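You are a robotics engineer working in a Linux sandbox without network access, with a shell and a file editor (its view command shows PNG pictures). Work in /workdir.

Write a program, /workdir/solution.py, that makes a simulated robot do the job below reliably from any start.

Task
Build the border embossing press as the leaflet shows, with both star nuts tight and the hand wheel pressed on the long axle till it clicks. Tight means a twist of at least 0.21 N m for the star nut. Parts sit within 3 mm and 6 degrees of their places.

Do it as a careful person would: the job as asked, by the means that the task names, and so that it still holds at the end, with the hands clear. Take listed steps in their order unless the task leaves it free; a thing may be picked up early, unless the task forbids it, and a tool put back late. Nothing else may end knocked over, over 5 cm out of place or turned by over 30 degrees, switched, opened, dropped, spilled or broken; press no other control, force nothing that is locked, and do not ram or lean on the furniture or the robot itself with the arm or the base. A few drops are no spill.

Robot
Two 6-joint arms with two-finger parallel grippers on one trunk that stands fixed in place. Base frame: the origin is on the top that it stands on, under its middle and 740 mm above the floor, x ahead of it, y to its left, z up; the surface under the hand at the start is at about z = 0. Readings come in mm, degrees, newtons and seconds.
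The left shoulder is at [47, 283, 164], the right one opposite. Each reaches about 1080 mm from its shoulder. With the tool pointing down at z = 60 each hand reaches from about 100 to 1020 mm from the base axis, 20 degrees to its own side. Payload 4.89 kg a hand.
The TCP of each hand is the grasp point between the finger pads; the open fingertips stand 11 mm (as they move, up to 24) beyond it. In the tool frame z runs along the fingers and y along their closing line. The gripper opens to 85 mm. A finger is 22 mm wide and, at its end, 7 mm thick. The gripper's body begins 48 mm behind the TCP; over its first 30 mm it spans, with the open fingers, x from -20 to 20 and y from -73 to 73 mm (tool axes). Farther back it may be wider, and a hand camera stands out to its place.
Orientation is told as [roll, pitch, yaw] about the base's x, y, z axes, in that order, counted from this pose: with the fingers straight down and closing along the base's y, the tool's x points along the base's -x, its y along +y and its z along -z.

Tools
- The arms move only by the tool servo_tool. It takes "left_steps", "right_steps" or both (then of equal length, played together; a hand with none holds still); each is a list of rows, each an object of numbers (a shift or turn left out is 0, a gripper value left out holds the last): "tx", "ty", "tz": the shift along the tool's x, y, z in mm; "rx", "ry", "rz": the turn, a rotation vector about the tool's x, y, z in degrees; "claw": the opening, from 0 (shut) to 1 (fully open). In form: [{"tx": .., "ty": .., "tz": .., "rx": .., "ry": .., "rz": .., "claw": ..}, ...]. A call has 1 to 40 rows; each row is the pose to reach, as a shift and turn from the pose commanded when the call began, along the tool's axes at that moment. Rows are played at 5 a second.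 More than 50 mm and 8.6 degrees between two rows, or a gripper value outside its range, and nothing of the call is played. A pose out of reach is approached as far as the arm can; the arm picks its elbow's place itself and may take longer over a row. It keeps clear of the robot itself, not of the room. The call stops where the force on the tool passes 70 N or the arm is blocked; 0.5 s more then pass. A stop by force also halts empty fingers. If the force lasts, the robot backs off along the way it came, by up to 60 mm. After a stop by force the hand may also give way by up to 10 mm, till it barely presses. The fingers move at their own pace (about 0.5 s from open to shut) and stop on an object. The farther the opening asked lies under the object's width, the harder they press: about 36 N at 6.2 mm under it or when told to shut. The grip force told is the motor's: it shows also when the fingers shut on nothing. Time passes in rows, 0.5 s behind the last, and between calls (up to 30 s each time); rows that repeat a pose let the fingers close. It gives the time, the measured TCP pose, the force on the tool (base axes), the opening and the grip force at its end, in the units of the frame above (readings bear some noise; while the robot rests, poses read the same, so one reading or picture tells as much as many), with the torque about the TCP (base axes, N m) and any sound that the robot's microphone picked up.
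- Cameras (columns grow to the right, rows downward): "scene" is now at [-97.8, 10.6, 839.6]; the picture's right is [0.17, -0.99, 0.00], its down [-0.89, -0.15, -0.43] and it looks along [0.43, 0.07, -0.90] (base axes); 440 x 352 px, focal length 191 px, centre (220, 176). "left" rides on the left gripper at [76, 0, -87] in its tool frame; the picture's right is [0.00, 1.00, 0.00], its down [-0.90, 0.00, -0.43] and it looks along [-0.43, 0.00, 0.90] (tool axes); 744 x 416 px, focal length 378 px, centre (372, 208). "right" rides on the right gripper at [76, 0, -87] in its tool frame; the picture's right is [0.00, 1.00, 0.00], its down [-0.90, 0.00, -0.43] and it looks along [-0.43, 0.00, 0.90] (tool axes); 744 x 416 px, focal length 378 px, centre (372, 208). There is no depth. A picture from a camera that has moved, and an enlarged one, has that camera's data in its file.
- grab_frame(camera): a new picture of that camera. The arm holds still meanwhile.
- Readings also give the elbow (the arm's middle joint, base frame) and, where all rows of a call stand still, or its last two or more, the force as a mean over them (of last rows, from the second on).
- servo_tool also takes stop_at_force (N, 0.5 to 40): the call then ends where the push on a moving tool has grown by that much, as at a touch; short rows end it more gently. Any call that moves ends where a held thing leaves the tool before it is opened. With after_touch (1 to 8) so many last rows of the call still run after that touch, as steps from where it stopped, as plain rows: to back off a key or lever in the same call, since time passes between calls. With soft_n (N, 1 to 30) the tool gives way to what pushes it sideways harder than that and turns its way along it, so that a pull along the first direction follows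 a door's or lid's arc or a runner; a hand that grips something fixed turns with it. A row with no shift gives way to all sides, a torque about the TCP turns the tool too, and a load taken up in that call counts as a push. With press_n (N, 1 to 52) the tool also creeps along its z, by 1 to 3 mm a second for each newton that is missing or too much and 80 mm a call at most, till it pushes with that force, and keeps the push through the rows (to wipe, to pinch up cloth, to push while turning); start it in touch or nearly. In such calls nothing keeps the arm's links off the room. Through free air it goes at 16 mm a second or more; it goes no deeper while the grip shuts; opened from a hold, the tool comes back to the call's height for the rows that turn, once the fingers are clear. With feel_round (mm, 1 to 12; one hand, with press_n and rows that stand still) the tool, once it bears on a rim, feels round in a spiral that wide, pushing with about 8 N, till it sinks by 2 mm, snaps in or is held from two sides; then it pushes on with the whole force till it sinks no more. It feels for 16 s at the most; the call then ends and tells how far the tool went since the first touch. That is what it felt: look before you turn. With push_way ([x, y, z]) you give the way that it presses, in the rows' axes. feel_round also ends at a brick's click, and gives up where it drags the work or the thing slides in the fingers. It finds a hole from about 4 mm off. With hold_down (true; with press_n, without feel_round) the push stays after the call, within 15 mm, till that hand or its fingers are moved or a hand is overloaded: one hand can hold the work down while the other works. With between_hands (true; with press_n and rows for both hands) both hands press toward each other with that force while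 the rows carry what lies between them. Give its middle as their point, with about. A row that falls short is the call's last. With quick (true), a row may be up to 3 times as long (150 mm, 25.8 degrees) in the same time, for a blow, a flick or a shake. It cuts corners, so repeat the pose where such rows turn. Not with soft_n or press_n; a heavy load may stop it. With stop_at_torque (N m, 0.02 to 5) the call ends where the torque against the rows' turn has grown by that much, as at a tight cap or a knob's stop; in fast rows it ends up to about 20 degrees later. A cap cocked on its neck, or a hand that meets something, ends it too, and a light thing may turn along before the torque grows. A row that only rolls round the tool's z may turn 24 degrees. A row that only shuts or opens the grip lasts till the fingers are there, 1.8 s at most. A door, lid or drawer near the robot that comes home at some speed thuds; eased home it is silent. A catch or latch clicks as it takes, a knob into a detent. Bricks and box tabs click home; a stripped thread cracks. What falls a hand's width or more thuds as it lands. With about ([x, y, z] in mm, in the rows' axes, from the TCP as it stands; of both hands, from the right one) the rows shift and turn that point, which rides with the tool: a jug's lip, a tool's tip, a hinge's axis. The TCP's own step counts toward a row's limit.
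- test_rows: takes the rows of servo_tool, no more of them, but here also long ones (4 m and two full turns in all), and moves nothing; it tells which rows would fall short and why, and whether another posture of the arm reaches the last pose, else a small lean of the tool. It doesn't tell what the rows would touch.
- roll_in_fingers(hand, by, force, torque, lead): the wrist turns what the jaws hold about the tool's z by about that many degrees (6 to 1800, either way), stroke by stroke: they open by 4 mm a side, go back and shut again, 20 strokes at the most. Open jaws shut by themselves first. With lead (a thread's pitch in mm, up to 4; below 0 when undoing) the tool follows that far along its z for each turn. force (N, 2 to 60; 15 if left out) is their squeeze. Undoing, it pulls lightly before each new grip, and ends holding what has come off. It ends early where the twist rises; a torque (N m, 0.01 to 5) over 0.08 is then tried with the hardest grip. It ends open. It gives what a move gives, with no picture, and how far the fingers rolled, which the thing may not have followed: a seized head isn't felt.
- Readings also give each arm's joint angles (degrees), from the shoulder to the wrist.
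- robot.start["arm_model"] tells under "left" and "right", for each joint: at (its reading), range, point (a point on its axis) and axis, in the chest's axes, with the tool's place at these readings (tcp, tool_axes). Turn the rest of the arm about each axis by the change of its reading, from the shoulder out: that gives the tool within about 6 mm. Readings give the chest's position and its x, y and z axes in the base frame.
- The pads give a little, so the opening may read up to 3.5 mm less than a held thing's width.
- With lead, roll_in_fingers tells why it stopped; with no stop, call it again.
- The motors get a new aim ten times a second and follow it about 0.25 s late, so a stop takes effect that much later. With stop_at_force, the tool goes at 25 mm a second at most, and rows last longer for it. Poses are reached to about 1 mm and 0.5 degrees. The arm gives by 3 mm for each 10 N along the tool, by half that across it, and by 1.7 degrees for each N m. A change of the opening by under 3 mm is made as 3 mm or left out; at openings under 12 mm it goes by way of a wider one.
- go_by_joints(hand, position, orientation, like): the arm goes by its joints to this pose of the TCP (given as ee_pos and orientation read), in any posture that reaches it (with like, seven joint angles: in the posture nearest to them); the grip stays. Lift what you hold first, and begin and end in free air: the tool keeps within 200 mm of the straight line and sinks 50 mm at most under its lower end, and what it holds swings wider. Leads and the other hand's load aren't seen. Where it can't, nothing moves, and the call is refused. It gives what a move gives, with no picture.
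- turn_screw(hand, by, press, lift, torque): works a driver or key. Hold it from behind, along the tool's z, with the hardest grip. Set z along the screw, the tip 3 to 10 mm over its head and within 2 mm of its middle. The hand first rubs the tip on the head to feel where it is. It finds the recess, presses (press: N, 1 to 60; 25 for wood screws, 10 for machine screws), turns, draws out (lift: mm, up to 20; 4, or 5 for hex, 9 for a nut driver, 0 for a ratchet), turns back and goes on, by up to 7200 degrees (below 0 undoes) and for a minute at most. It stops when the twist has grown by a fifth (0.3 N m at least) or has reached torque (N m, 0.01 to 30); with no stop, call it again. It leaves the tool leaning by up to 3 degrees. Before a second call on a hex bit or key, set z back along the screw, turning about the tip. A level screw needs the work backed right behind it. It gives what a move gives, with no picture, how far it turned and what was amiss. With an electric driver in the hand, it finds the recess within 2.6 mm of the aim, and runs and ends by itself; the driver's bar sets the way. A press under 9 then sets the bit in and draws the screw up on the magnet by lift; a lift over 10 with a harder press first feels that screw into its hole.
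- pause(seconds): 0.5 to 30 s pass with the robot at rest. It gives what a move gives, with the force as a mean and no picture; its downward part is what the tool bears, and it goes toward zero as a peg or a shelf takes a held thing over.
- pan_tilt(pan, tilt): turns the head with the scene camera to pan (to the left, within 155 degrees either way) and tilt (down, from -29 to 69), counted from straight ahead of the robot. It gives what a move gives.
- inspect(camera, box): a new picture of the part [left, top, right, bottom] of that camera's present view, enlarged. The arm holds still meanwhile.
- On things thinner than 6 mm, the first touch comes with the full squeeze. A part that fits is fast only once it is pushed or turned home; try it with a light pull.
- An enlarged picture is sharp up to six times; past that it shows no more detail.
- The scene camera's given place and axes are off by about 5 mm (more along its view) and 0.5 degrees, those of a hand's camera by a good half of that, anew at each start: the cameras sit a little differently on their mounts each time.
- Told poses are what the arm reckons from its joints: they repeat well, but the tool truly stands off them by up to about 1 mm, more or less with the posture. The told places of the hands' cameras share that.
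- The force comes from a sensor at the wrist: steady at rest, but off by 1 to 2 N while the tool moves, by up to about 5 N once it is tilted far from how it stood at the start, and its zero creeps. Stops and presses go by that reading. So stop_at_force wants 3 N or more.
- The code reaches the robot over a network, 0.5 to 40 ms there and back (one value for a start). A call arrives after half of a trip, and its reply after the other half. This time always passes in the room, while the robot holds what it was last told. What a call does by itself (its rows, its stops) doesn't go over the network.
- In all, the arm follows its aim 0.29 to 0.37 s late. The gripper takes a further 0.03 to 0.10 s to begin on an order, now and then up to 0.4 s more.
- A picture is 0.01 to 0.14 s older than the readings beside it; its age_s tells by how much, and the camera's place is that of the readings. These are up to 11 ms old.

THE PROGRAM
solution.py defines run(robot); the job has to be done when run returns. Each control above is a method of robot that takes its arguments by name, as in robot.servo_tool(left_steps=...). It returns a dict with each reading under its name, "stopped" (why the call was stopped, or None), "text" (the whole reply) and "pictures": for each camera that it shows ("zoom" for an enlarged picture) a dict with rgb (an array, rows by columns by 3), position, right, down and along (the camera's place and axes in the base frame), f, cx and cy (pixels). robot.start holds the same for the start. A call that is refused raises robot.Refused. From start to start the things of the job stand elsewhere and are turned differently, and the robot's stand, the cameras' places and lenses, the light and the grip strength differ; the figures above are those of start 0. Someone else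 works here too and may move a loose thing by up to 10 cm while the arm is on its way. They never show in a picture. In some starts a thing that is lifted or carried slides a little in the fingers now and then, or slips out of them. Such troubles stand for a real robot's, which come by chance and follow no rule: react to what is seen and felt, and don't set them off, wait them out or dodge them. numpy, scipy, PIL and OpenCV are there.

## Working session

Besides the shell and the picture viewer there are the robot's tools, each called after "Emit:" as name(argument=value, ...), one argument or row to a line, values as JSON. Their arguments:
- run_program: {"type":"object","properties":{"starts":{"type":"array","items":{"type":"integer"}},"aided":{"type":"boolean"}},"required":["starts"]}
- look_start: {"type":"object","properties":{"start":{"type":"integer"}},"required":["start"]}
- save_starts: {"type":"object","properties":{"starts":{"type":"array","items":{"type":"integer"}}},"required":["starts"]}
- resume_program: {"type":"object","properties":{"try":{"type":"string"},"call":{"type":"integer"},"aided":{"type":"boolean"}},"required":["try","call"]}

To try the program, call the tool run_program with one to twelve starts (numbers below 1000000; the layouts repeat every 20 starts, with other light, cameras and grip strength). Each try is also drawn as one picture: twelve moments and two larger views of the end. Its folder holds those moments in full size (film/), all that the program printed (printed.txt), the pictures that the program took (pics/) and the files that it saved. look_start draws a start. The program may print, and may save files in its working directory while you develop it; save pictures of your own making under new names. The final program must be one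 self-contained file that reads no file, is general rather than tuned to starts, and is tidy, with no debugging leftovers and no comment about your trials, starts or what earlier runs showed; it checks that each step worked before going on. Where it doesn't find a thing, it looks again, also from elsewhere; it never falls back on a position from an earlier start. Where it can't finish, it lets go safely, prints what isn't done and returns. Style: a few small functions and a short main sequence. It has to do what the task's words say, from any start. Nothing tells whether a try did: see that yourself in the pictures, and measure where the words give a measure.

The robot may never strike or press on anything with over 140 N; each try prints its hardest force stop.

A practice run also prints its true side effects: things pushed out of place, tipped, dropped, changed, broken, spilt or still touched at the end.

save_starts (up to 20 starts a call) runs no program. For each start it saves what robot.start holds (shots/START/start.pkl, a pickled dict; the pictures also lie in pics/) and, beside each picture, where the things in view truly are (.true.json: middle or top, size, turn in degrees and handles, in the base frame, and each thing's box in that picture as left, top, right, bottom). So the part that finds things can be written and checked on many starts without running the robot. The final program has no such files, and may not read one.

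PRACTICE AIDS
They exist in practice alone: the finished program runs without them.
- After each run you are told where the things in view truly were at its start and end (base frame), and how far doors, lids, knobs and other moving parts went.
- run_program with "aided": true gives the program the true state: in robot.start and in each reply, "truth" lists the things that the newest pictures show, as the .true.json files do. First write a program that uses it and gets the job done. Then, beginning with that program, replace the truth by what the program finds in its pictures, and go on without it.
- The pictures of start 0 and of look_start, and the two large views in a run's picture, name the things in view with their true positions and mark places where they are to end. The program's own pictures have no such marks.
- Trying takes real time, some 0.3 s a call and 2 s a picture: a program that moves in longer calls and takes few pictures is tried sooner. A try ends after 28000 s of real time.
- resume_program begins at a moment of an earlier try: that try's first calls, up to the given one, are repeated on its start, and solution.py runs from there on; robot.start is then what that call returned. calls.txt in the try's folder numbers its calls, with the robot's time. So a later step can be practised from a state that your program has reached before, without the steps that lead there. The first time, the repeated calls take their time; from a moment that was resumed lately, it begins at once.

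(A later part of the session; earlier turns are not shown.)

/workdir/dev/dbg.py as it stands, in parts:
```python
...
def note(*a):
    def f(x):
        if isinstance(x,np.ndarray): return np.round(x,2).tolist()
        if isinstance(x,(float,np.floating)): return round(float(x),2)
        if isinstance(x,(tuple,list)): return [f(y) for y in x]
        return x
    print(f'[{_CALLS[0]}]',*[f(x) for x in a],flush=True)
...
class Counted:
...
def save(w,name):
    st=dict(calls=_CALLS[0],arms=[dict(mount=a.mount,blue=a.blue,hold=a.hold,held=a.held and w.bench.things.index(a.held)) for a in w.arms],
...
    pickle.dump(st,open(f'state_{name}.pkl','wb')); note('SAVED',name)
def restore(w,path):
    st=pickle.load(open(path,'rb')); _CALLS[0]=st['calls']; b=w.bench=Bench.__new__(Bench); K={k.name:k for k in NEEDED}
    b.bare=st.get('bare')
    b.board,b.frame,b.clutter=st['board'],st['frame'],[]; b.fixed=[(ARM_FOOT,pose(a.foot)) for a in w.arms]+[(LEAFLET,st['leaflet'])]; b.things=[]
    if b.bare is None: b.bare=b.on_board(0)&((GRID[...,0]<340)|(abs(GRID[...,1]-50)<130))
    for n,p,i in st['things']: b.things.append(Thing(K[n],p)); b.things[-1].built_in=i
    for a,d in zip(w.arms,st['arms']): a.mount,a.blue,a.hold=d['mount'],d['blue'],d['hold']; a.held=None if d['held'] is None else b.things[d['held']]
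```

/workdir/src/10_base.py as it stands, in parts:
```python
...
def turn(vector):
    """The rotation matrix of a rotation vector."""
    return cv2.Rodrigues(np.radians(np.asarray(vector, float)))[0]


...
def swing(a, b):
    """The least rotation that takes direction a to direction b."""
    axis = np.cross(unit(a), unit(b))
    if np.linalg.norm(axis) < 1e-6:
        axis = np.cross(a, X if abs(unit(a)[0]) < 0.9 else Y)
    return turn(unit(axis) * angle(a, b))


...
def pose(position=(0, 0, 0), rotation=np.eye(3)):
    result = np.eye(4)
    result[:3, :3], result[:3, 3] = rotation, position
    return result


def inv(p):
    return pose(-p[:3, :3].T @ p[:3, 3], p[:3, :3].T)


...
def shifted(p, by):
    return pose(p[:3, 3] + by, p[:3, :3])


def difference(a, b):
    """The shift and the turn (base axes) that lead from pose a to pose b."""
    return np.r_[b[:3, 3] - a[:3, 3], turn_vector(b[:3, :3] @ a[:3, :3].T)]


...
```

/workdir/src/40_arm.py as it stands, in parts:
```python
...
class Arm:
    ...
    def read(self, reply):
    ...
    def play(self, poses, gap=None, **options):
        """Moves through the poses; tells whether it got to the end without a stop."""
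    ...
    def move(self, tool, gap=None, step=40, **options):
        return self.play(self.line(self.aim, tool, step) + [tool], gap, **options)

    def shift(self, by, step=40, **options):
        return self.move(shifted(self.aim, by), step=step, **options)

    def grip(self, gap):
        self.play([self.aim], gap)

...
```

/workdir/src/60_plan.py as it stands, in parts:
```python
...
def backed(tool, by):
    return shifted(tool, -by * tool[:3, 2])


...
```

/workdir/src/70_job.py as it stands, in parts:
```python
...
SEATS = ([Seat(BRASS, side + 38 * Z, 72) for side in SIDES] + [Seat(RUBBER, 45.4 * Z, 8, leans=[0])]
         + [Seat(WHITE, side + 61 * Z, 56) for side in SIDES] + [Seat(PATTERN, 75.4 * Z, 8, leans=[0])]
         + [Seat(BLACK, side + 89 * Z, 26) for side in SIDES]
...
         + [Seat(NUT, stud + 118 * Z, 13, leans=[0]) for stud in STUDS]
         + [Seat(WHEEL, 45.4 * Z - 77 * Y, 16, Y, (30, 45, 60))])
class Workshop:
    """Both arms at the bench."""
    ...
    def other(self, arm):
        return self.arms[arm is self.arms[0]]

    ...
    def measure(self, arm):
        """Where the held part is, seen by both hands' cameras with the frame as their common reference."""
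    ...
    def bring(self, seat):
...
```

```bash
cd /workdir && cat src/60_plan.py
```

```text
# ---------------------------------------------------------------- planning grasps and routes

# hold is the tool's pose in the part's axes; tool is where the part is taken, goal where it is to go.
Grasp = collections.namedtuple("Grasp", "hold width cost")
Plan = collections.namedtuple("Plan", "arm grasp tool goal opening", defaults=[None, None])
APPROACH = 45


def distance(solid, place, obstacles, enough=12):
    """The least distance of a placed solid from the table and the obstacles, up to enough."""
    corners = apply(place, solid.corners)
    least = min(enough, corners[:, 2].min())
    low, high = corners.min(axis=0) - enough, corners.max(axis=0) + enough
    for other, where in obstacles:
        theirs = apply(where, other.corners)
        if np.all(theirs.min(axis=0) < high) and np.all(theirs.max(axis=0) > low):
            between = inv(where) @ place
            least = min(least, other.nearest(apply(between, solid.edges()[0]), least),
                        solid.nearest(apply(inv(between), other.edges()[0]), least))
    return least


def room(arm, tool, gap, obstacles, enough=12):
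    """How far the hand and wrist keep from everything; negative where the arm can't take that pose."""
    _, _, wrist, slack = arm.posture(tool)
    if slack < 0:
        return slack
    least = min([wrist[:, 2].min()] + [solid.clearance(apply(inv(place), wrist)).min() for solid, place in obstacles
                                       if solid is LEAFLET or solid is FRAME]) - 55
    return least if least < 0 else distance(hand_shape(round(gap)), tool, obstacles, min(least, enough))


def route(arm, end, gap, obstacles, onward=()):
    """Poses that lead the hand and its load clear of everything to a pose, or None.

    The poses in onward have to be in reach from there.
    """
    def space(tool):
        hand = room(arm, tool, gap, obstacles)
        return min(hand, distance(arm.held.kind.solid, tool @ inv(arm.hold), obstacles)) if arm.held else hand

    start = arm.aim
    wanted = min(space(start), space(end)) - 1
    hub = pose((420, (start[1, 3] + end[1, 3]) / 2, 0), tool_axes(-Z, (arm.yaw(start) + arm.yaw(end)) / 2))
    for by_hub, height in itertools.product((0, 1), (0, 80, 120, 170, 220, 290, 360)) if space(end) > 0 else ():
        stops = [start] + [shifted(p, max(0, height - p[2, 3]) * Z) for p in [start] + [hub] * by_hub + [end]] + [end]
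        legs = [(a, b) for a, b in zip(stops, stops[1:]) if abs(difference(a, b)).max() > 0.01]
        if all(space(p) > wanted for leg in legs for p in arm.line(*leg, 15)):
            poses = [p for leg in legs for p in arm.line(*leg) + [leg[1]]] or [end]
            if arm.reaches(poses + list(onward)):
                return poses
    return None


@functools.cache
def contacts(kind, index):
    """Points of the two faces that the pads touch in one of a part's grips."""
    line, middle, width = kind.grips[index]
    plane = np.mgrid[-34:34:0.7, -34:34:0.7].reshape(2, -1).T @ swing(Z, line).T[:2] + middle
    faces = [plane + side * (width / 2 - 0.5) * line for side in both(1)]
    return [face[kind.solid.clearance(face) < 0] for face in faces]


@functools.cache
def grasps(kind, index, lean):
    """Ways to take a part in one of its grips, with the tool turned by lean about the closing line."""
    line, middle, width = kind.grips[index]
    pointing = turn(lean * line) @ (X if abs(line[2]) > 0.5 else -Z)
    across, found = np.cross(line, pointing), []
    for depth, aside in itertools.product(range(-8, 13, 2), (0, -4, 4, -8, 8)):
        tip = middle + depth * pointing + aside * across
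        covered = min(np.sum((abs((face - tip) @ across) < 10) & (abs((face - tip) @ pointing + 14) < 13))
                      for face in contacts(kind, index))
        found.append((covered, tip, abs(aside)))
    most, result = max(covered for covered, _, _ in found), []
    for (covered, tip, aside), side in itertools.product(found, both(1)):
        hold = pose(tip - fingertip(width) * pointing, np.column_stack([side * across, side * line, pointing]))
        if covered > 0.3 * most:
            result.append(Grasp(hold, width, 20 * (1 - covered / most) + 0.5 * aside + 3 * index))
    return result


def cheapest(options, rate):
    """Yields options, given as (cost, option), by rising cost.

    rate(option) is called only as needed; it gives a further cost and the completed option, or None.
    """
    queue = [(cost, i, option, False) for i, (cost, option) in enumerate(options)]
    heapq.heapify(queue)
    while queue:
        cost, i, option, rated = heapq.heappop(queue)
        if rated:
            yield option
        elif rating := rate(option):
            heapq.heappush(queue, (cost + rating[0], i, rating[1], True))


def awkwardness(arm, tool):
    """A cost for a leaning tool, a cramped arm and a reach across to the other side."""
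    posture = arm.posture(tool)
    return (angle(tool[:3, 2], -Z) ** 2 / 150 + abs(posture.twist) / 60 + max(0, 40 - posture.slack) / 4
            + max(0, -arm.sign * tool[1, 3]) / 15)


def tightness(space):
    return 3 * max(0, 3.5 - space) ** 2


def backed(tool, by):
    return shifted(tool, -by * tool[:3, 2])


def rate_pick(plan, kind, obstacles):
    """The cost of how closely the hand passes things as it takes a part, and the plan with its opening."""
    arm, (hold, width, _), aloft = plan.arm, plan.grasp, pose(500 * Z)
    shut = room(arm, plan.tool, width, obstacles, 4)
    if shut > 1 and distance(hand_shape(round(width + 5)), aloft @ hold, [(kind.solid, aloft)]) > 1.5:
        for spare in (16, 9):
            space = min(room(arm, backed(plan.tool, by), width + spare, obstacles, shut) for by in (0, 15, APPROACH))
            if space > 1:
                return tightness(space) + (16 - spare) / 2, plan._replace(opening=width + spare)
    return None


def room_to_release(arm, tool, width, obstacles):
    return min(room(arm, backed(tool, by), width + spare, obstacles, 4) for by, spare in ((0, 0), (0, 8), (30, 8)))


def picks(arms, thing, indices, leans):
    """All the ways of both arms to take a part that aren't far out of the question, as (cost, plan)."""
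    kind, seen = thing.kind, set()
    for alike, index, lean in itertools.product(kind.alike, indices, leans):
        place = thing.pose @ alike
        for grasp in grasps(kind, index, lean):
            tool = place @ grasp.hold
            if tool[2, 2] < -0.4 and abs(tool[2, 1]) < 0.6:
                yield from ((grasp.cost, Plan(arm, grasp, tool)) for arm in arms)


def fitting_plans(arms, bench, thing, seat):
    """Plans that take a part from where it lies straight to its seat, the best first."""
    kind, obstacles = thing.kind, bench.obstacles(thing)
    goals = [bench.frame @ pose(seat.middle, spin) for spin in (turns(Z, 8) if kind is NUT else [np.eye(3)])]

    def rate(plan):
        arm, (hold, width, _) = plan.arm, plan.grasp
        goal = min(goals, key=lambda goal: awkwardness(arm, goal @ hold))
        pick = rate_pick(plan._replace(goal=goal), kind, obstacles)
        if pick and (space := room_to_release(arm, goal @ hold, width, obstacles)) > 1:
            return pick[0] + tightness(space) + awkwardness(arm, plan.tool) + awkwardness(arm, goal @ hold), pick[1]
        return None

    return cheapest([(cost + rough_cost(plan), plan) for cost, plan in picks(arms, thing, [0], seat.leans)
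                     if kind is not NUT or abs(plan.grasp.hold[1, 3]) < 1], rate)


def rough_cost(plan):
    return (angle(plan.tool[:3, 2], -Z) ** 2 + angle(plan.grasp.hold[:3, 2], -Z) ** 2) / 150


def resting_place(arm, bench, kind, grasp, up, obstacles):
    """A pose on a free part of the board where this grasp can set a part down with that side up, or None."""
    level = swing(up, Z)
    height = BOARD_TOP - (kind.solid.corners @ level.T)[:, 2].min()
    goals = [pose((*spot, height), turn(yaw * Z) @ level) for spot in bench.free_spots(arm, kind)
             for yaw in range(0, 360, 30)]
    for goal in sorted(goals, key=lambda goal: awkwardness(arm, goal @ grasp.hold))[:16]:
        if room_to_release(arm, goal @ grasp.hold, grasp.width, obstacles) > 1.5:
            return goal
    return None


def staging_plans(arms, bench, thing):
    """Plans that set a part down on the board, upright or at least more so, the best first."""
    kind, obstacles = thing.kind, bench.obstacles(thing)
    tipped = min(angle((thing.pose @ alike)[:3, 2], Z) for alike in kind.alike)
    ups = [Z] + [a[:3, :3] @ up for up in resting_ups(kind) for a in kind.alike if angle(up, Z) < tipped - 45]

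    def rate(option):
        plan, up = option
        pick = rate_pick(plan, kind, obstacles)
        if pick and (goal := resting_place(plan.arm, bench, kind, plan.grasp, up, obstacles)) is not None:
            space = room_to_release(plan.arm, goal @ plan.grasp.hold, plan.grasp.width, obstacles)
            return pick[0] + tightness(space) + awkwardness(plan.arm, plan.tool), pick[1]._replace(goal=goal)
        return None

    return cheapest([(cost + (angle(plan.tool[:3, 2], -Z) ** 2 + lean ** 2) / 150 + angle(up, Z), (plan, up))
                     for cost, plan in picks(arms, thing, range(len(kind.grips)), range(0, 360, 15)) for up in ups
                     if (lean := angle(plan.grasp.hold[:3, 2], -up)) < 65], rate)
```

```bash
cd /workdir && cat src/70_job.py dev/dbg.py dev/build.sh; cat dev/x1.py
```

```text
# ---------------------------------------------------------------- handling the parts

# Where a part sits in the frame's axes, the way it goes in, over how many mm it is guided, and how the tool may lean.
Seat = collections.namedtuple("Seat", "kind middle depth way leans", defaults=[-Z, (0, -15, 15, -30, 30)])
SIDES, STUDS = [STUD[1] * Y, -STUD[1] * Y], [STUD, -STUD]
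SEATS = ([Seat(BRASS, side + 38 * Z, 72) for side in SIDES] + [Seat(RUBBER, 45.4 * Z, 8, leans=[0])]
         + [Seat(WHITE, side + 61 * Z, 56) for side in SIDES] + [Seat(PATTERN, 75.4 * Z, 8, leans=[0])]
         + [Seat(BLACK, side + 89 * Z, 26) for side in SIDES]
         + [Seat(TRAY, x * X + 43.1 * Z, 9.5) for x in (50, -50)] + [Seat(PLATE, 106 * Z, 21, leans=[0])]
         + [Seat(NUT, stud + 118 * Z, 13, leans=[0]) for stud in STUDS]
         + [Seat(WHEEL, 45.4 * Z - 77 * Y, 16, Y, (30, 45, 60))])


class Workshop:
    """Both arms at the bench."""

    def __init__(self, robot):
        self.robot = robot
        self.arms = [Arm(robot, "left"), Arm(robot, "right")]
        self.bench = None

    def other(self, arm):
        return self.arms[arm is self.arms[0]]

    def obstacles(self, but=None):
        return self.bench.obstacles(but) if self.bench else []

    def try_going(self, arm, tool, gap=None, onward=()):
        """Takes the hand and what it holds to a pose by a clear route; tells whether there is one."""
        poses = route(arm, tool, max(arm.gap, gap or 0), self.obstacles(arm.held), onward)
        if poses:
            arm.play(poses, gap)
            arm.settle(tool, slack=2)
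        return bool(poses)

    def go(self, arm, tool, gap=None):
        if not self.try_going(arm, tool, gap):
            raise Trouble(f"the {arm.side} hand has no clear way to {tool[:3, 3].round()}")

    def park(self, arm):
        rest = pose((400, arm.sign * 500, 340), TOOL_DOWN)
        if abs(difference(arm.pose, rest)).max() > 10:
            self.go(arm, rest, FULL_GAP)

    def look(self, arm, target, half, choices):
        """A view of a point from the first of the camera poses (distance, slant, yaw) that the arm can take."""
        for choice in choices:
            tool = looking(target, *choice)
            if room(arm, tool, FULL_GAP, self.obstacles(), 25) >= 25 and self.try_going(arm, tool, FULL_GAP):
                return arm.view(target, half) if half else arm.view()
        return None

    def survey(self):
        """Finds the board and the frame, calibrates both cameras on the frame and finds the parts."""
        views = {arm: [] for arm in self.arms}
        for arm in self.arms:
            for y in (420, 170):
                views[arm].append(self.look(arm, np.array([370, arm.sign * y, 0]), None, [(470, 0, 0)]))
            arm.blue = board_colour(views[arm])
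            for view in views[arm]:
                view.blue = arm.blue
            self.park(arm)
        self.bench = Bench(sum(views.values(), []), self.arms)
        frames = []
        for arm in self.arms:
            middle = self.bench.frame[:3, 3] + 50 * Z
            close = [self.look(arm, middle, 110, [choice]) for choice in
                     ((330, 35, 75), (330, 0, 0), (330, 40, 0), (330, 35, -75))]
            self.park(arm)
            arm.mount, frame = calibrate([view for view in close if view], self.bench.frame)
            frames.append(frame)
            for view in views[arm]:
                view.camera = view.told @ arm.mount
            note("mount", arm.side, difference(np.eye(4), arm.mount), "frame", difference(np.eye(4), frame))
        self.bench.frame = nudged(frames[0], difference(*frames) / 2)
        self.bench.scan(sum(views.values(), []))
        note("things", [(t.kind.name, t.pose[:3, 3].round().tolist()) for t in self.bench.things])

    def close_views(self, middle, half, but=None):
        """Two enlarged views of a point, from different sides."""
        arm = min(self.arms, key=lambda arm: np.linalg.norm(arm.foot - middle))
        self.park(self.other(arm))
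        points, obstacles, options = middle + circle(half / 3, sides=6), self.obstacles(but), []
        for slant, yaw in itertools.product((25, 40, 10), range(-150, 181, 30)):
            tool = looking(middle, 290, slant, yaw)
            eye = (tool @ CAMERA)[:3, 3]
            hidden = hidden_share(points, eye, obstacles[1:])
            options.append((awkwardness(arm, tool) + abs(slant - 30) / 5 + 20 * hidden, tool, eye))
        views = []
        for _, tool, eye in sorted(options, key=lambda option: option[0]):
            if (len(views) < 2 and all(angle(eye - middle, view.eye - middle) > 38 for view in views)
                    and room(arm, tool, FULL_GAP, obstacles, 25) >= 25 and self.try_going(arm, tool, FULL_GAP)):
                views.append(arm.view(middle, half))
        return views

    def examine(self, thing):
        """Looks closely at a loose part and updates its pose."""
        middle = thing.pose[:3, 3]
        views = self.close_views(middle, thing.kind.solid.radius + 25, thing)
        match = self.bench.identify(views, [thing.kind], middle, thing)
        if not match:
            self.bench.things.remove(thing)
            raise Trouble(f"the {thing.kind.name} is not where it was")
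        note("examined", thing.kind.name, match[0], difference(thing.pose, match[2])[:3])
        thing.pose = match[2]
        return views

    def take(self, plans, thing, views):
        """Picks a part up by the first plan that is in reach, and returns that plan."""
        for plan in itertools.islice(plans, 30):
            arm = plan.arm
            self.park(self.other(arm))
            if self.try_going(arm, backed(plan.tool, APPROACH), plan.opening + 10, [plan.tool]):
                break
        else:
            return None
        kind, others = thing.kind, self.bench.solids(thing)
        thing.pose = plan.tool @ inv(plan.grasp.hold)
        view = arm.view(thing.pose[:3, 3], kind.solid.radius + 12)
        place = refine([view] + views, kind.solid, thing.pose, others, (3, 2, 1.3, 0.8, 0.8))
        place = kind.spun_like(place, thing.pose) if kind in ROLLERS else place
        note("hover", arm.side, plan.grasp.hold[:3, 3], turn_vector(plan.tool[:3, :3] @ TOOL_DOWN), plan.opening,
             difference(thing.pose, place), agreement([view], kind.solid, place, others))
        thing.pose, tool = place, place @ plan.grasp.hold
        arm.play([backed(tool, 45), backed(tool, 30), backed(tool, 18)], plan.opening)
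        arm.move(tool, step=5, stop_at_force=10)
        note("down", difference(tool, arm.pose), arm.force, arm.stopped)
        arm.grip(0)
        note("shut", arm.gap, arm.force)
        if abs(arm.gap + 1.5 - plan.grasp.width) > 4:
            arm.grip(plan.opening)
            arm.play([backed(arm.pose, 45)])
            raise Trouble(f"the fingers missed the {kind.name}")
        arm.held, arm.hold = thing, inv(thing.pose) @ arm.pose
        arm.play([shifted(arm.aim, up * Z) for up in (5, 20, 40)])
        return plan

    def watch(self, arm, place):
        """Brings the free hand's camera to where it sees the held part across the other camera's line of sight."""
        helper, obstacles, options = self.other(arm), self.obstacles(arm.held), []
        tool, points = place @ arm.hold, apply(place, 1.02 * arm.held.kind.solid.corners[::3])
        blinds = self.bench.solids(arm.held) + [(hand_shape(round(arm.gap)), tool)]
        sight = unit((place[:3, 3] - (tool @ CAMERA)[:3, 3]) * (1, 1, 0))
        for slant, yaw in itertools.product((60, 45), range(-150, 151, 15)):
            look = looking(place[:3, 3], 320, slant, yaw)
            options.append((awkwardness(helper, look) + 12 * abs(turn(yaw * Z)[:, 0] @ sight) + (60 - slant) / 2
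                            + 15 * hidden_share(points, (look @ CAMERA)[:3, 3], blinds)
                            + 8 * helper.sign * np.sin(np.radians(yaw)), look))
        for _, look in sorted(options, key=lambda option: option[0])[:20]:
            if room(helper, look, FULL_GAP, obstacles, 25) >= 25 and self.try_going(helper, look):
                return

    def measure(self, arm):
        """Where the held part is, seen by both hands' cameras with the frame as their common reference."""
        thing, frame = arm.held, self.bench.frame
        guess = arm.pose @ inv(arm.hold)
        others = self.bench.solids(thing)
        views = [a.view(guess[:3, 3], max(60, thing.kind.solid.radius)) for a in (arm, self.other(arm))]
        views[1].hand.append((hand_shape(round(arm.gap)), arm.pose))
        for view in views:
            seen = refine([view], FRAME, frame, others[1:] + [(thing.kind.solid, guess)], (3, 2, 2, 1.3, 0.8, 0.8),
                          frame, np.diag([0.5] * 3 + [2] * 3))
            note("  frame", difference(frame, seen), agreement([view], FRAME, seen, others[1:] + [(thing.kind.solid, guess)]))
            view.camera = frame @ inv(seen) @ view.camera
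        place = refine(views, thing.kind.solid, guess, others)
        place = thing.kind.spun_like(place, guess) if thing.kind in ROLLERS else place
        note("  part", difference(guess, place), [agreement([v], thing.kind.solid, place, others) for v in views])
        keep(views, [(FRAME, frame), (thing.kind.solid, place)], others)
        arm.hold = inv(place) @ arm.pose
        return place

    def line_up(self, arm, goal, way):
        """Moves the held part to a pose, checking by sight."""
        kind = arm.held.kind
        for _ in range(3):
            place = self.measure(arm)
            goal = kind.spun_like(goal, place)
            error = difference(place, goal)
            nose = (kind.solid.corners @ goal[:3, :3].T @ way).max() * (way @ goal[:3, :3])
            arm.settle(goal @ arm.hold, apply(inv(arm.hold), nose))
            note("  error", error, difference(arm.pose @ inv(arm.hold), goal))
            if abs(error).max() < 1.5:
                break

    def release(self, arm):
        thing = arm.held
        thing.pose, arm.held = arm.pose @ inv(arm.hold), None
        arm.grip(arm.gap + 9)
        arm.play([backed(arm.aim, by) for by in (5, 20, 50, 80)])

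    def set_down(self, plan):
        arm = plan.arm
        self.go(arm, shifted(plan.goal, 25 * Z) @ arm.hold)
        arm.shift(-15 * Z)
        arm.shift(-15 * Z, 3, stop_at_force=4)
        note("set down", difference(plan.goal, arm.pose @ inv(arm.hold)), arm.force)
        self.release(arm)

    def bring(self, seat):
        thing = min(self.bench.loose(seat.kind),
                    key=lambda t: np.linalg.norm(t.pose[:3, 3] - apply(self.bench.frame, seat.middle)))
        views = self.examine(thing)
        plan = self.take(fitting_plans(self.arms, self.bench, thing, seat), thing, views)
        if plan is None:
            self.set_down(self.take(staging_plans(self.arms, self.bench, thing), thing, views))
            return self.bring(seat)
        arm, way = plan.arm, self.bench.frame[:3, :3] @ seat.way
        entry = shifted(plan.goal, -(seat.depth + 5) * way)
        clear = shifted(entry, -way * (25 if seat.depth > 25 else 12))
        if seat.kind in ROLLERS:
            clear = shifted(plan.goal, (140 - seat.middle[2]) * Z)
        self.go(arm, clear @ arm.hold)
        self.watch(arm, entry)
        self.measure(arm)
        arm.move(seat.kind.spun_like(entry, arm.pose @ inv(arm.hold)) @ arm.hold, step=10, stop_at_force=8)
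        self.line_up(arm, entry, way)
        return arm, thing, plan.goal, way

    def slide_in(self, arm, goal, way):
        """Slides the held part to its goal, wiggling it under a light push where it hangs; gives what is left."""
        def left():
            return (goal[:3, 3] - (arm.pose @ inv(arm.hold))[:3, 3]) @ way

        for radius in (1.2, 1.8, 2.6):
            arm.shift((left() + 3) * way, 5, stop_at_force=6)
            note("in", difference(goal, arm.pose @ inv(arm.hold)), arm.force)
            if left() < 1 or not arm.holding():
                break
            middle = arm.aim
            arm.play([shifted(middle, by) for by in circle(radius, axis=way, sides=12)] + [middle] * 2, press_n=8,
                     push_way=(way @ middle[:3, :3]).tolist())
            note("wiggled", difference(goal, arm.pose @ inv(arm.hold)), arm.force)
            if left() < 1:
                break
        return left()

    def install(self, seat):
        arm, thing, goal, way = self.bring(seat)
        self.slide_in(arm, goal, way.round())
        self.release(arm)
        thing.built_in = True
import pickle, time
_N=[0]; _CALLS=[0]
def note(*a):
    def f(x):
        if isinstance(x,np.ndarray): return np.round(x,2).tolist()
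        if isinstance(x,(float,np.floating)): return round(float(x),2)
        if isinstance(x,(tuple,list)): return [f(y) for y in x]
        return x
    print(f'[{_CALLS[0]}]',*[f(x) for x in a],flush=True)
def keep(views,things,others=()):
    ims=[]
    for view in views:
        im=cv2.resize(view.rgb[:,:,::-1].copy(),(744,416)); k=744/view.size[0]
        for s,p in things:
            for u,v in view.project(visible_edges(view,s,p,[o for o in list(others)+things if o[0] is not s])[0]): cv2.circle(im,(int(((u+.5)*k-.5)*16),int(((v+.5)*k-.5)*16)),10,(0,255,0),-1,cv2.LINE_AA,4)
        ims.append(im[::-1,::-1])
    if ims: cv2.imwrite(f'k{_CALLS[0]:03d}.jpg',np.hstack(ims))
class Counted:
    def __init__(s,r): 
        s.r=r; s.start=dict(r.start); s.Refused=r.Refused
        if len(s.start.get('pictures',{}))<3: s.start['pictures']=pickle.load(open('/workdir/shots/0/start.pkl','rb'))['pictures']
    def __getattr__(s,n):
        def call(**k):
            _CALLS[0]+=1; r=getattr(s.r,n)(**k)
            extra=[l for l in r['text'].split('\n') if not l.startswith(('clock','left_','right_','chest','head ','left joints','right joints')) and 'changed by as much' not in l and 'every row is in' not in l]
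            if extra and n not in ('inspect','grab_frame'): note('  #',n,' / '.join(extra)[:130 if n=='test_rows' else 400])
            return r
        return call
def save(w,name):
    st=dict(calls=_CALLS[0],arms=[dict(mount=a.mount,blue=a.blue,hold=a.hold,held=a.held and w.bench.things.index(a.held)) for a in w.arms],
        board=w.bench.board,bare=w.bench.bare,frame=w.bench.frame,leaflet=w.bench.fixed[-1][1],things=[(t.kind.name,t.pose,t.built_in) for t in w.bench.things])
    pickle.dump(st,open(f'state_{name}.pkl','wb')); note('SAVED',name)
def restore(w,path):
    st=pickle.load(open(path,'rb')); _CALLS[0]=st['calls']; b=w.bench=Bench.__new__(Bench); K={k.name:k for k in NEEDED}
    b.bare=st.get('bare')
    b.board,b.frame,b.clutter=st['board'],st['frame'],[]; b.fixed=[(ARM_FOOT,pose(a.foot)) for a in w.arms]+[(LEAFLET,st['leaflet'])]; b.things=[]
    if b.bare is None: b.bare=b.on_board(0)&((GRID[...,0]<340)|(abs(GRID[...,1]-50)<130))
    for n,p,i in st['things']: b.things.append(Thing(K[n],p)); b.things[-1].built_in=i
    for a,d in zip(w.arms,st['arms']): a.mount,a.blue,a.hold=d['mount'],d['blue'],d['hold']; a.held=None if d['held'] is None else b.things[d['held']]
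#!/bin/bash
# build.sh [extra files]: concatenates the sources (and an experiment) into solution.py
cd /workdir; cat src/*.py "$@" > solution.py; python3 -m py_compile solution.py && wc -l solution.py
def run(robot):
    robot=Counted(robot); w=Workshop(robot); restore(w,'/workdir/runs/017_start0/state_touch.pkl')
    arm=w.arms[0]; thing=arm.held; goal=w.bench.frame@pose(SEATS[11].middle); h=w.other(arm)
    def tell(n):
        v=[h.view(goal[:3,3],40),arm.view(goal[:3,3],40)]; p=search(v,NUT,goal[:3,3]+4*Z,attitudes(NUT,False)[:6],w.bench.solids(thing))
        note(n,difference(goal,arm.pose@inv(arm.hold)),arm.gap,arm.torque,'nut',difference(goal,p))
    for by,tq in ((360,.3),(360,.3),(1800,.3),(360,.3),(90,.45),(90,.6),(90,.9),(90,1.5)):
        arm.read(robot.roll_in_fingers(hand=arm.side,by=by,force=15,torque=tq,lead=2)); tell('rolled')
```

```bash
cd /workdir && cat runs/018_start0/printed.txt; tail -30 runs/018_start0/calls.txt; ls runs/018_start0; cat dev/x2.py
```

```text
[444]   # roll_in_fingers fingers rolled: 360.0 / strokes: 4
[446] rolled [0.04, 0.48, 9.91, 0.21, -0.01, -135.82] 41.4 [0.02, 0.0, 0.01] nut [0.31, -0.05, 6.8, -1.08, -0.1, 27.67]
[447]   # roll_in_fingers fingers rolled: 360.0 / strokes: 4
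[449] rolled [-0.16, 0.79, 9.05, 0.96, 0.86, -135.62] 40.7 [0.07, 0.03, 0.01] nut [0.37, -0.16, 5.55, -0.38, 0.94, 28.99]
[450]   # roll_in_fingers fingers rolled: 1040.0 / strokes: 7
[452] rolled [0.76, -1.05, 4.48, 3.16, -6.71, 84.52] 40.7 [0.01, -0.01, 0.0] nut [-7.35, 0.82, -6.51, -0.25, 2.93, 18.3]
[453]   # roll_in_fingers fingers rolled: 360.0 / strokes: 3
[455] rolled [0.37, -0.26, 3.77, 2.87, -6.08, 84.52] 40.7 [0.05, -0.01, 0.01] nut [-6.83, 0.73, -7.31, -0.42, -4.79, 16.84]
[456]   # roll_in_fingers fingers rolled: 90.0 / strokes: 2
[458] rolled [1.03, -0.3, 3.42, 2.61, -6.2, 114.53] 40.3 [0.01, 0.01, 0.02] nut [-0.51, -0.04, 0.35, 0.11, -2.75, 30.77]
[459]   # roll_in_fingers fingers rolled: 90.0 / strokes: 2
[461] rolled [0.6, -0.86, 3.57, 2.57, -5.91, 84.62] 41.4 [0.07, -0.04, 0.01] nut [-6.35, 0.81, -6.56, 0.2, -2.83, 40.65]
[462]   # roll_in_fingers fingers rolled: 90.0 / strokes: 2
[464] rolled [0.53, -0.2, 3.92, 1.8, -5.53, 115.02] 40.7 [0.09, -0.05, 0.01] nut [-2.09, 0.53, -0.46, 21.53, 30.62, -1.79]
[465]   # roll_in_fingers fingers rolled: 90.0 / strokes: 2
[467] rolled [-0.15, -0.46, 4.09, 2.48, -6.36, 85.94] 40.3 [0.03, 0.05, -0.01] nut [-6.51, 1.12, -6.87, -0.19, 0.06, 0.01]
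438 620.8 s inspect
439 620.8 s inspect
440 622.2 s servo_tool
441 623.5 s servo_tool
442 623.5 s inspect
443 623.5 s inspect
444 651.7 s roll_in_fingers
445 651.7 s inspect
446 651.8 s inspect
447 680.6 s roll_in_fingers
448 680.6 s inspect
449 680.6 s inspect
450 745.9 s roll_in_fingers
451 745.9 s inspect
452 746.0 s inspect
453 773.6 s roll_in_fingers
454 773.6 s inspect
455 773.7 s inspect
456 795.8 s roll_in_fingers
457 795.8 s inspect
458 795.9 s inspect
459 810.2 s roll_in_fingers
460 810.2 s inspect
461 810.2 s inspect
462 831.4 s roll_in_fingers
463 831.5 s inspect
464 831.5 s inspect
465 845.5 s roll_in_fingers
466 845.6 s inspect
467 845.6 s inspect
calls.txt
film
film.png
pics
printed.txt
solution.py
def run(robot):
    w=Workshop(robot); a=w.arms[1]; rng=np.random.default_rng(1); out=[]
    p=pose((450,-400,200),TOOL_DOWN); a.move(p); t0=time.time()
    print(robot.start['arm_model']['right'])
    while len(out)<1500 and time.time()-t0<420:
        xy=a.foot[:2]+rng.uniform(100,330)*turn(rng.uniform(-20,80)*Z)[:2,0]
        pointing=turn(turn(rng.uniform(0,360)*Z)@X*(0 if rng.random()<.3 else rng.uniform(0,55)))@-Z
        t=pose((*xy,rng.choice([30,30,rng.uniform(20,300)])),tool_axes(pointing,rng.uniform(-180,180)))
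        h,tw,pts=a.posture(t); r=np.linalg.norm((pts[1]-a.foot)[:2])
        if abs(tw)>170 or r<145 or r>360: continue
        far=shifted(t,turn(h*Z)@X*200+60*Z)
        path=a.line(a.pose,far); path=path[::-1][::2][::-1]+a.line(far,t,30)
        if len(path)>40: continue
        out.append((t,len(path),robot.test_rows(**a.rows(path))['text']))
    pickle.dump(out,open('reach.pkl','wb')); print(len(out),time.time()-t0)
```

```bash
cd /workdir && cat > dev/x1.py <<'EOF'
def run(robot):
    robot=Counted(robot); w=Workshop(robot); restore(w,'/workdir/runs/017_start0/state_touch.pkl')
    arm=w.arms[0]; thing=arm.held; goal=w.bench.frame@pose(SEATS[11].middle); h=w.other(arm)
    def tell(n,r=None):
        note(n,difference(goal,arm.pose@inv(arm.hold)),arm.gap,arm.force,arm.torque,arm.stopped, r and r['left_joint angles'][-1])
    for by,tq in ((360,.3),(720,.3),(720,.3),(720,.3),(360,.3)):
        r=robot.roll_in_fingers(hand=arm.side,by=by,force=15,torque=tq,lead=1.25); arm.read(r); tell('rolled',r)
        print({k:v for k,v in r.items() if not k.startswith(('left_','right_','chest','head','pictures','text'))})
    print(r['text'])
    save(w,'down')
    p=arm.pose; arm.aim=p
    arm.move(pose(goal[:3,3]+(goal@arm.hold)[:3,3]-goal[:3,3],swing(p[:3,2],-Z)@p[:3,:3])); tell('straight')
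    arm.grip(0); tell('shut')
    for k in range(8):
        arm.play([arm.aim@pose(rotation=turn(4*Z))]*3); tell('twist')
EOF
dev/build.sh dev/dbg.py dev/x1.py
```

```text
1391 solution.py
```

Emit:
resume_program(
  try="017_start0",
  call=443,
)

```text
start 0: the program ran to its end; ended at 823 s after 15 calls; force stops 0; side effects: press knob0 is still touched; picture: runs/019_start0/film.png
truly, at the start (base frame, mm): brass block middle [290.0, 185.0, 17.0], turned -93.0 degrees; brass block middle [310.0, -106.0, 17.0], turned 79.0 degrees; white block middle [269.0, -58.0, 24.0], turned -64.0 degrees; white block middle [283.0, -160.0, 24.0], turned 161.0 degrees; black block middle [223.0, 291.0, 22.0], turned 176.0 degrees; black block middle [200.0, -195.0, 22.0], turned 129.0 degrees; rubber roller middle [440.0, 256.0, 24.0], turned 180.0 degrees; pattern roller middle [370.0, 265.0, 24.0], turned -180.0 degrees; top plate middle [440.0, -175.0, 21.0], turned -90.0 degrees; feed tray middle [330.0, -286.0, 34.0], turned 6.0 degrees; feed tray middle [300.0, 384.0, 34.0], turned -19.0 degrees; hand wheel middle [251.0, -294.0, 32.0], turned -141.0 degrees; star nut middle [469.0, -44.0, 17.0], turned -40.0 degrees; star nut middle [416.0, -289.0, 17.0], turned 39.0 degrees; press leaflet middle [624.0, 102.0, 133.0], turned -91.0 degrees; teal ribbon reel middle [670.0, -450.0, 10.0], turned 90.0 degrees
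truly, at the end (base frame, mm): brass block middle [355.0, 103.0, 47.0], turned -90.0 degrees; brass block middle [356.0, -3.0, 47.0], turned 90.0 degrees; white block middle [355.0, 103.0, 70.0], turned -90.0 degrees; white block middle [356.0, -3.0, 70.0], turned 90.0 degrees; black block middle [355.0, 103.0, 98.0], turned -90.0 degrees; black block middle [356.0, -3.0, 98.0], turned 90.0 degrees; rubber roller middle [356.0, 41.0, 55.0], turned -180.0 degrees; pattern roller middle [355.0, 51.0, 85.0], turned -180.0 degrees; top plate middle [355.0, 51.0, 116.0], turned -90.0 degrees; feed tray middle [405.0, 50.0, 52.0], turned 90.0 degrees; feed tray middle [306.0, 50.0, 52.0], turned -90.0 degrees; hand wheel middle [251.0, -294.0, 32.0], turned -151.0 degrees; star nut middle [375.0, 103.0, 128.0], turned 169.0 degrees; press frame middle [355.0, 50.0, 70.0], turned -90.0 degrees; blue project board middle [335.0, 50.0, 9.0], turned -90.0 degrees; press leaflet middle [624.0, 102.0, 133.0], turned -91.0 degrees
ue asked for -6.2
{'stopped': 'the twist at the wrist rose to the torque asked for', 'clock': 799.4, 'fingers rolled': 524.0, 'strokes': 6}
[448]   # roll_in_fingers fingers rolled: 1.0 / strokes: 2 / stopped: the twist at the wrist rose to the torque asked for
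[448] rolled [-0.27, 0.45, 4.11, 0.81, -0.67, -128.81] 40.7 [0.0, 0.0, -1.5] [0.01, -0.03, -0.02] the twist at the wrist rose to the torque asked for -8.5
{'stopped': 'the twist at the wrist rose to the torque asked for', 'clock': 811.2, 'fingers rolled': 1.0, 'strokes': 2}
clock: 811.2
left_ee_pos: [374.3, 102.0, 152.0]
left_orientation: [3.6, -0.5, -38.4]
left_force: [0.0, 0.0, -1.5]
left_mean force: [0.1, 0.02, -1.31]
left_ft_torque: [0.01, -0.03, -0.02]
left_finger_gap: 40.7
left_grasp_force: 0.1
left_joint angles: [29.9, -1.6, 0.0, 121.8, 121.2, 93.5, -8.5]
left_elbow: [46.1, 420.1, 589.3]
right_ee_pos: [417.5, -55.8, 276.4]
right_orientation: [-0.1, -34.4, 105.0]
right_force: [1.2, -0.1, 0.1]
right_mean force: [1.18, -0.07, 0.13]
right_ft_torque: [0.01, 0.13, 0.08]
right_finger_gap: 85.1
right_grasp_force: 0.1
right_joint angles: [13.5, -5.5, 0.0, 111.7, 105.3, 55.6, -91.7]
right_elbow: [18.9, -423.1, 587.0]
chest position: [-0.0, 0.1, 164.0]
chest axes: [[1.0, 0.0, 0.0], [0.0, 1.0, 0.0], [0.0, 0.0, 1.0]]
head pan, tilt: [9.6, 64.3]
fingers rolled: 1.0
strokes: 2
stopped: the twist at the wrist rose to the torque asked for
[448] SAVED down
[449] straight [1.14, 2.25, 0.03, -3.33, -2.13, -128.87] 40.7 [0.3, -0.4, -0.8] [0.06, 0.02, 0.0] None None
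[450] shut [-0.35, 0.43, 0.13, -3.78, -2.35, -128.86] 26.2 [-5.0, -4.6, 1.3] [-0.32, 0.3, 0.05] None None
[451] twist [0.02, 0.13, 0.13, -3.7, -2.06, -131.86] 27.0 [-3.8, -6.8, -1.0] [0.18, -0.02, 0.26] None None
[452] twist [0.19, -0.01, 0.13, -3.9, -2.12, -135.86] 27.0 [-4.9, -8.1, 0.1] [-0.26, 0.25, 0.51] None None
[453] twist [0.52, -0.3, 0.43, -3.87, -2.09, -139.96] 27.0 [-5.0, -9.5, -0.2] [-0.1, 0.11, 0.5] None None
[454] twist [0.61, -0.46, 0.33, -4.38, -2.11, -144.05] 27.4 [-6.0, -7.7, 0.7] [-0.31, 0.19, 0.41] None None
[455] twist [0.52, -0.29, 0.33, -4.31, -1.78, -148.05] 27.7 [-5.9, -8.9, -0.8] [0.0, -0.01, 0.3] None None
[456] twist [0.38, -0.05, 0.23, -4.54, -1.83, -151.95] 27.7 [-5.6, -8.0, -0.9] [-0.07, -0.04, 0.29] None None
[457] twist [0.04, 0.74, -0.07, -4.4, -1.76, -156.35] 28.1 [-4.1, -4.8, -0.3] [-0.13, 0.26, 0.31] None None
[458] twist [0.11, 0.66, -0.17, -4.86, -1.41, -160.24] 27.7 [-6.0, -4.6, 1.1] [0.06, 0.17, 0.22] None None
```

```bash
cd /workdir && head -12 runs/019_start0/printed.txt; ls runs/019_start0
```

```text
[444]   # roll_in_fingers fingers rolled: 360.0 / strokes: 4
[444] rolled [0.43, 0.03, 10.41, 0.14, -0.17, -135.42] 41.4 [0.5, 0.8, -1.3] [-0.1, 0.03, 0.01] None -15.3
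{'stopped': None, 'clock': 651.6, 'fingers rolled': 360.0, 'strokes': 4}
[445]   # roll_in_fingers fingers rolled: 720.0 / strokes: 6
[445] rolled [-0.17, 0.79, 7.34, 0.82, 0.52, -135.42] 40.7 [0.4, -0.8, -1.5] [0.12, 0.02, 0.01] None -14.9
{'stopped': None, 'clock': 701.3, 'fingers rolled': 720.0, 'strokes': 6}
[446]   # roll_in_fingers fingers rolled: 720.0 / strokes: 6
[446] rolled [-0.11, 0.69, 4.88, 2.07, 1.18, -135.51] 40.7 [-0.7, -0.1, -1.0] [0.03, -0.11, 0.02] None -14.4
{'stopped': None, 'clock': 752.4, 'fingers rolled': 720.0, 'strokes': 6}
[447]   # roll_in_fingers fingers rolled: 524.0 / strokes: 6 / stopped: the twist at the wrist rose to the torque asked for
[447] rolled [-0.27, 0.4, 3.94, 1.7, -0.2, -126.91] 40.7 [0.2, -0.1, -0.9] [0.03, 0.0, 0.0] the twist at the wrist rose to the torque asked for -6.2
{'stopped': 'the twist at the wrist rose to the torque asked for', 'clock': 799.4, 'fingers rolled': 524.0, 'strokes': 6}
calls.txt
film
film.png
pics
printed.txt
solution.py
state_down.pkl
```

View /workdir/runs/019_start0/film.png

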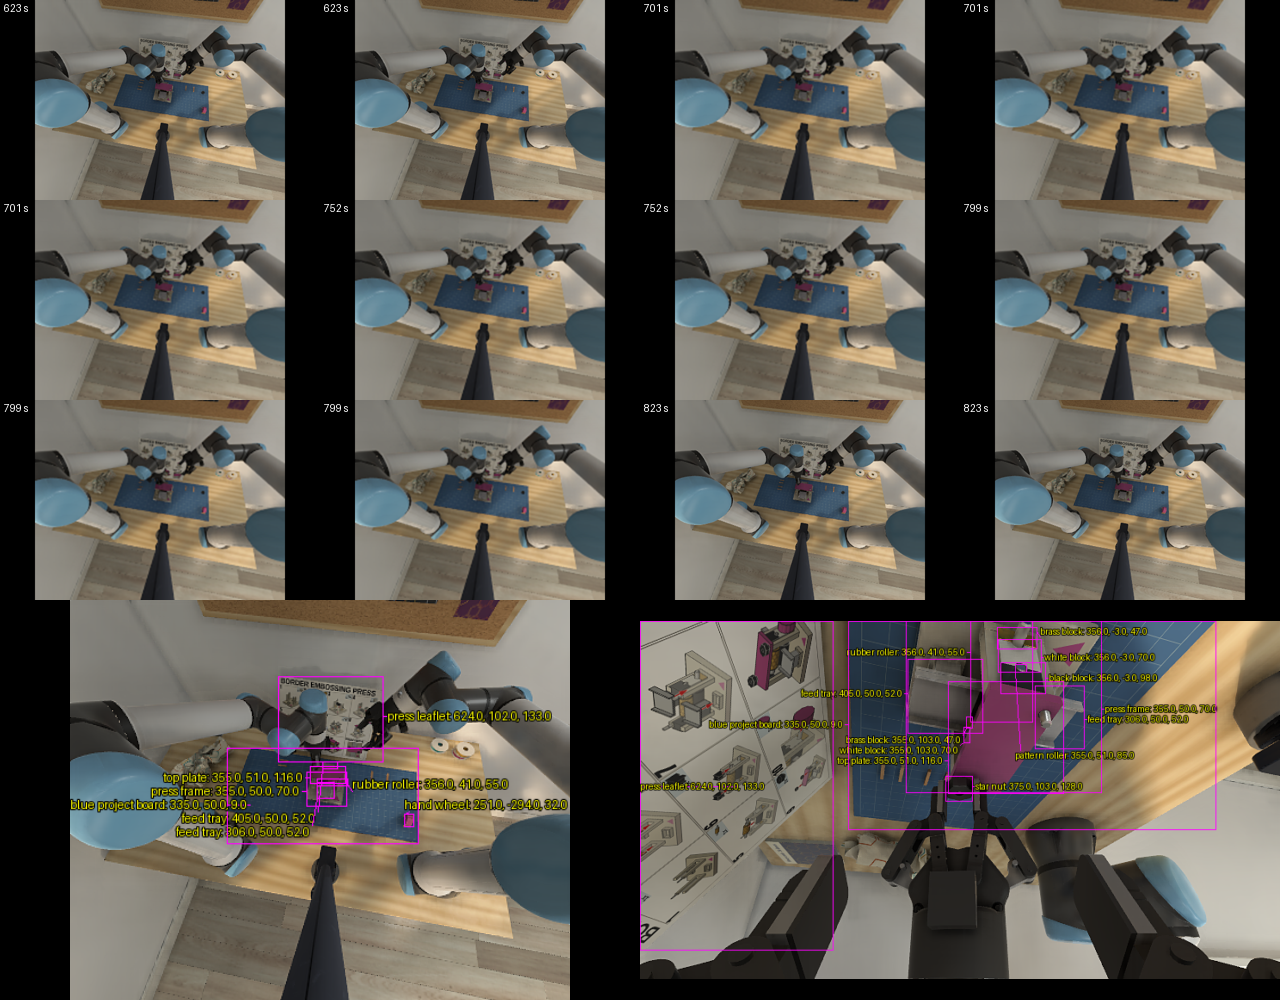

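```bash
cd /workdir && cat > dev/x1.py <<'EOF'
def run(robot):
    robot=Counted(robot); w=Workshop(robot); restore(w,'/workdir/runs/019_start0/state_down.pkl')
    arm=w.arms[0]; thing=arm.held; arm.held=None; thing.pose=w.bench.frame@pose(SEATS[11].middle); thing.built_in=True
    arm.play([backed(arm.aim,by) for by in (20,50,80)])
    arm,thing,goal,way=w.bring(SEATS[12])
    def tell(n):
        note(n,difference(goal,arm.pose@inv(arm.hold)),arm.gap,arm.force,arm.torque,arm.stopped)
    arm.shift(14*way,3,stop_at_force=5); tell('touch')
    arm.play([arm.aim]*2,press_n=8,feel_round=2); tell('felt')
    axis=pose(goal[:3,3],swing(arm.pose[:3,2],way)@arm.pose[:3,:3])
    for k in range(6):
        arm.read(robot.roll_in_fingers(hand=arm.side,by=720,force=15,torque=.35,lead=1.25)); tell('rolled')
        done=arm.stopped
        arm.move(shifted(axis,(arm.pose[2,3]-axis[2,3])*Z)); tell('straight')
        if done: break
    arm.held=None; thing.pose=goal; thing.built_in=True
    arm.play([backed(arm.aim,by) for by in (20,50,80)])
    save(w,'nuts')
    arm,thing,goal,way=w.bring(SEATS[13])
    save(w,'wheel')
    for k in range(5):
        arm.shift(min(25,(goal[:3,3]-(arm.pose@inv(arm.hold))[:3,3])@way+5)*way,3,stop_at_force=6+3*k); tell('push')
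        w.measure(arm); tell('seen')
EOF
dev/build.sh dev/dbg.py dev/x1.py
```

```text
1399 solution.py
```

Emit:
resume_program(
  try="019_start0",
  call=448,
)

```text
start 0: the program ran to its end; ended at 1064 s after 77 calls; force stops 0; side effects: press wheel is still touched; picture: runs/020_start0/film.png
truly, at the start (base frame, mm): brass block middle [290.0, 185.0, 17.0], turned -93.0 degrees; brass block middle [310.0, -106.0, 17.0], turned 79.0 degrees; white block middle [269.0, -58.0, 24.0], turned -64.0 degrees; white block middle [283.0, -160.0, 24.0], turned 161.0 degrees; black block middle [223.0, 291.0, 22.0], turned 176.0 degrees; black block middle [200.0, -195.0, 22.0], turned 129.0 degrees; rubber roller middle [440.0, 256.0, 24.0], turned 180.0 degrees; pattern roller middle [370.0, 265.0, 24.0], turned -180.0 degrees; top plate middle [440.0, -175.0, 21.0], turned -90.0 degrees; feed tray middle [330.0, -286.0, 34.0], turned 6.0 degrees; feed tray middle [300.0, 384.0, 34.0], turned -19.0 degrees; hand wheel middle [251.0, -294.0, 32.0], turned -141.0 degrees; star nut middle [469.0, -44.0, 17.0], turned -40.0 degrees; star nut middle [416.0, -289.0, 17.0], turned 39.0 degrees; press leaflet middle [624.0, 102.0, 133.0], turned -91.0 degrees; teal ribbon reel middle [670.0, -450.0, 10.0], turned 90.0 degrees
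truly, at the end (base frame, mm): brass block middle [355.0, 104.0, 47.0], turned -90.0 degrees; brass block middle [355.0, -3.0, 47.0], turned 90.0 degrees; white block middle [355.0, 104.0, 70.0], turned -90.0 degrees; white block middle [355.0, -3.0, 70.0], turned 90.0 degrees; black block middle [355.0, 103.0, 98.0], turned -90.0 degrees; black block middle [355.0, -3.0, 98.0], turned 90.0 degrees; rubber roller middle [355.0, 42.0, 55.0], turned -180.0 degrees; pattern roller middle [355.0, 50.0, 85.0], turned -180.0 degrees; top plate middle [354.0, 50.0, 116.0], turned -90.0 degrees; feed tray middle [404.0, 50.0, 52.0], turned 90.0 degrees; feed tray middle [305.0, 50.0, 52.0], turned -90.0 degrees; hand wheel middle [356.0, -27.0, 55.0], turned 0.0 degrees; star nut middle [375.0, 103.0, 128.0], turned 177.0 degrees; star nut middle [334.0, -3.0, 128.0], turned 74.0 degrees; press frame middle [355.0, 50.0, 70.0], turned -90.0 degrees; blue project board middle [335.0, 50.0, 9.0], turned -90.0 degrees
.04, 0.13, 0.07] stopped in row 9 (right hand): the force on the tool changed by as much as was asked; the commanded pose now lies on the row's line, as far along as the tool got
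[514] push [0.89, -0.08, -0.23, 1.81, 2.64, 1.85] 46.7 [0.9, -2.1, -0.2] [-0.08, 0.07, 0.03] stopped in row 3 (right hand): the force on the tool changed by as much as was asked; the commanded pose now lies on the row's line, as far along as the tool got
[516]   frame [0.03, -1.85, 0.65, 0.01, -0.03, -0.04] [0.71, 469.85]
[516]   frame [0.08, -0.12, -0.13, -0.16, -0.05, 0.01] [0.94, 164.81]
[516]   part [0.01, 0.12, 0.03, 0.1, -0.08, 0.03] [[0.87, 173.48], [0.71, 90.43]]
[516] seen [0.9, 0.03, -0.2, 1.91, 2.56, 1.88] 46.7 [0.9, -2.1, -0.2] [-0.08, 0.07, 0.03] stopped in row 3 (right hand): the force on the tool changed by as much as was asked; the commanded pose now lies on the row's line, as far along as the tool got
[517] push [1.37, -0.02, -0.0, 1.31, 2.65, 1.82] 46.7 [0.3, -3.5, 0.4] [-0.11, 0.01, 0.03] stopped in row 3 (right hand): the force on the tool changed by as much as was asked; the commanded pose now lies on the row's line, as far along as the tool got
[519]   frame [0.15, -1.57, 0.44, -0.01, -0.12, -0.14] [0.76, 476.13]
[519]   frame [0.05, -0.1, -0.12, -0.17, -0.05, 0.0] [0.95, 166.85]
[519]   part [0.12, 0.04, -0.05, 0.31, -0.01, 0.05] [[0.87, 166.66], [0.63, 87.66]]
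[519] seen [1.49, 0.02, -0.05, 1.61, 2.64, 1.87] 46.7 [0.3, -3.5, 0.4] [-0.11, 0.01, 0.03] stopped in row 3 (right hand): the force on the tool changed by as much as was asked; the commanded pose now lies on the row's line, as far along as the tool got
[520] push [1.21, 0.82, -0.07, 0.91, 2.64, 1.76] 46.7 [0.8, -14.8, 0.4] [-0.36, 0.12, 0.09] None
[522]   frame [-0.15, -1.76, 0.34, -0.03, -0.16, -0.11] [0.73, 482.78]
[522]   frame [0.11, -0.11, -0.12, -0.15, -0.04, 0.01] [0.94, 163.55]
[522]   part [0.1, 0.08, -0.09, 0.36, -0.11, -0.79] [[0.88, 169.31], [0.53, 85.25]]
[522] seen [1.31, 0.91, -0.16, 1.29, 2.52, 0.98] 46.7 [0.8, -14.8, 0.4] [-0.36, 0.12, 0.09] None
[523]   # servo_tool heard: snap
[523] push [0.85, 1.85, -0.36, 0.7, 2.7, 0.86] 46.7 [1.2, -27.5, 0.5] [-0.53, 0.17, 0.05] None
[525]   frame [-0.11, -1.45, 0.48, 0.03, -0.16, -0.13] [0.71, 469.41]
[525]   frame [0.03, 0.11, -0.14, -0.17, -0.05, 0.05] [0.93, 172.48]
[525]   part [0.43, 0.39, 0.13, 0.94, 0.24, -0.77] [[0.92, 176.15], [0.61, 76.1]]
[525] seen [1.28, 2.24, -0.23, 1.66, 2.93, 0.11] 46.7 [1.2, -27.5, 0.5] [-0.53, 0.17, 0.05] None
```

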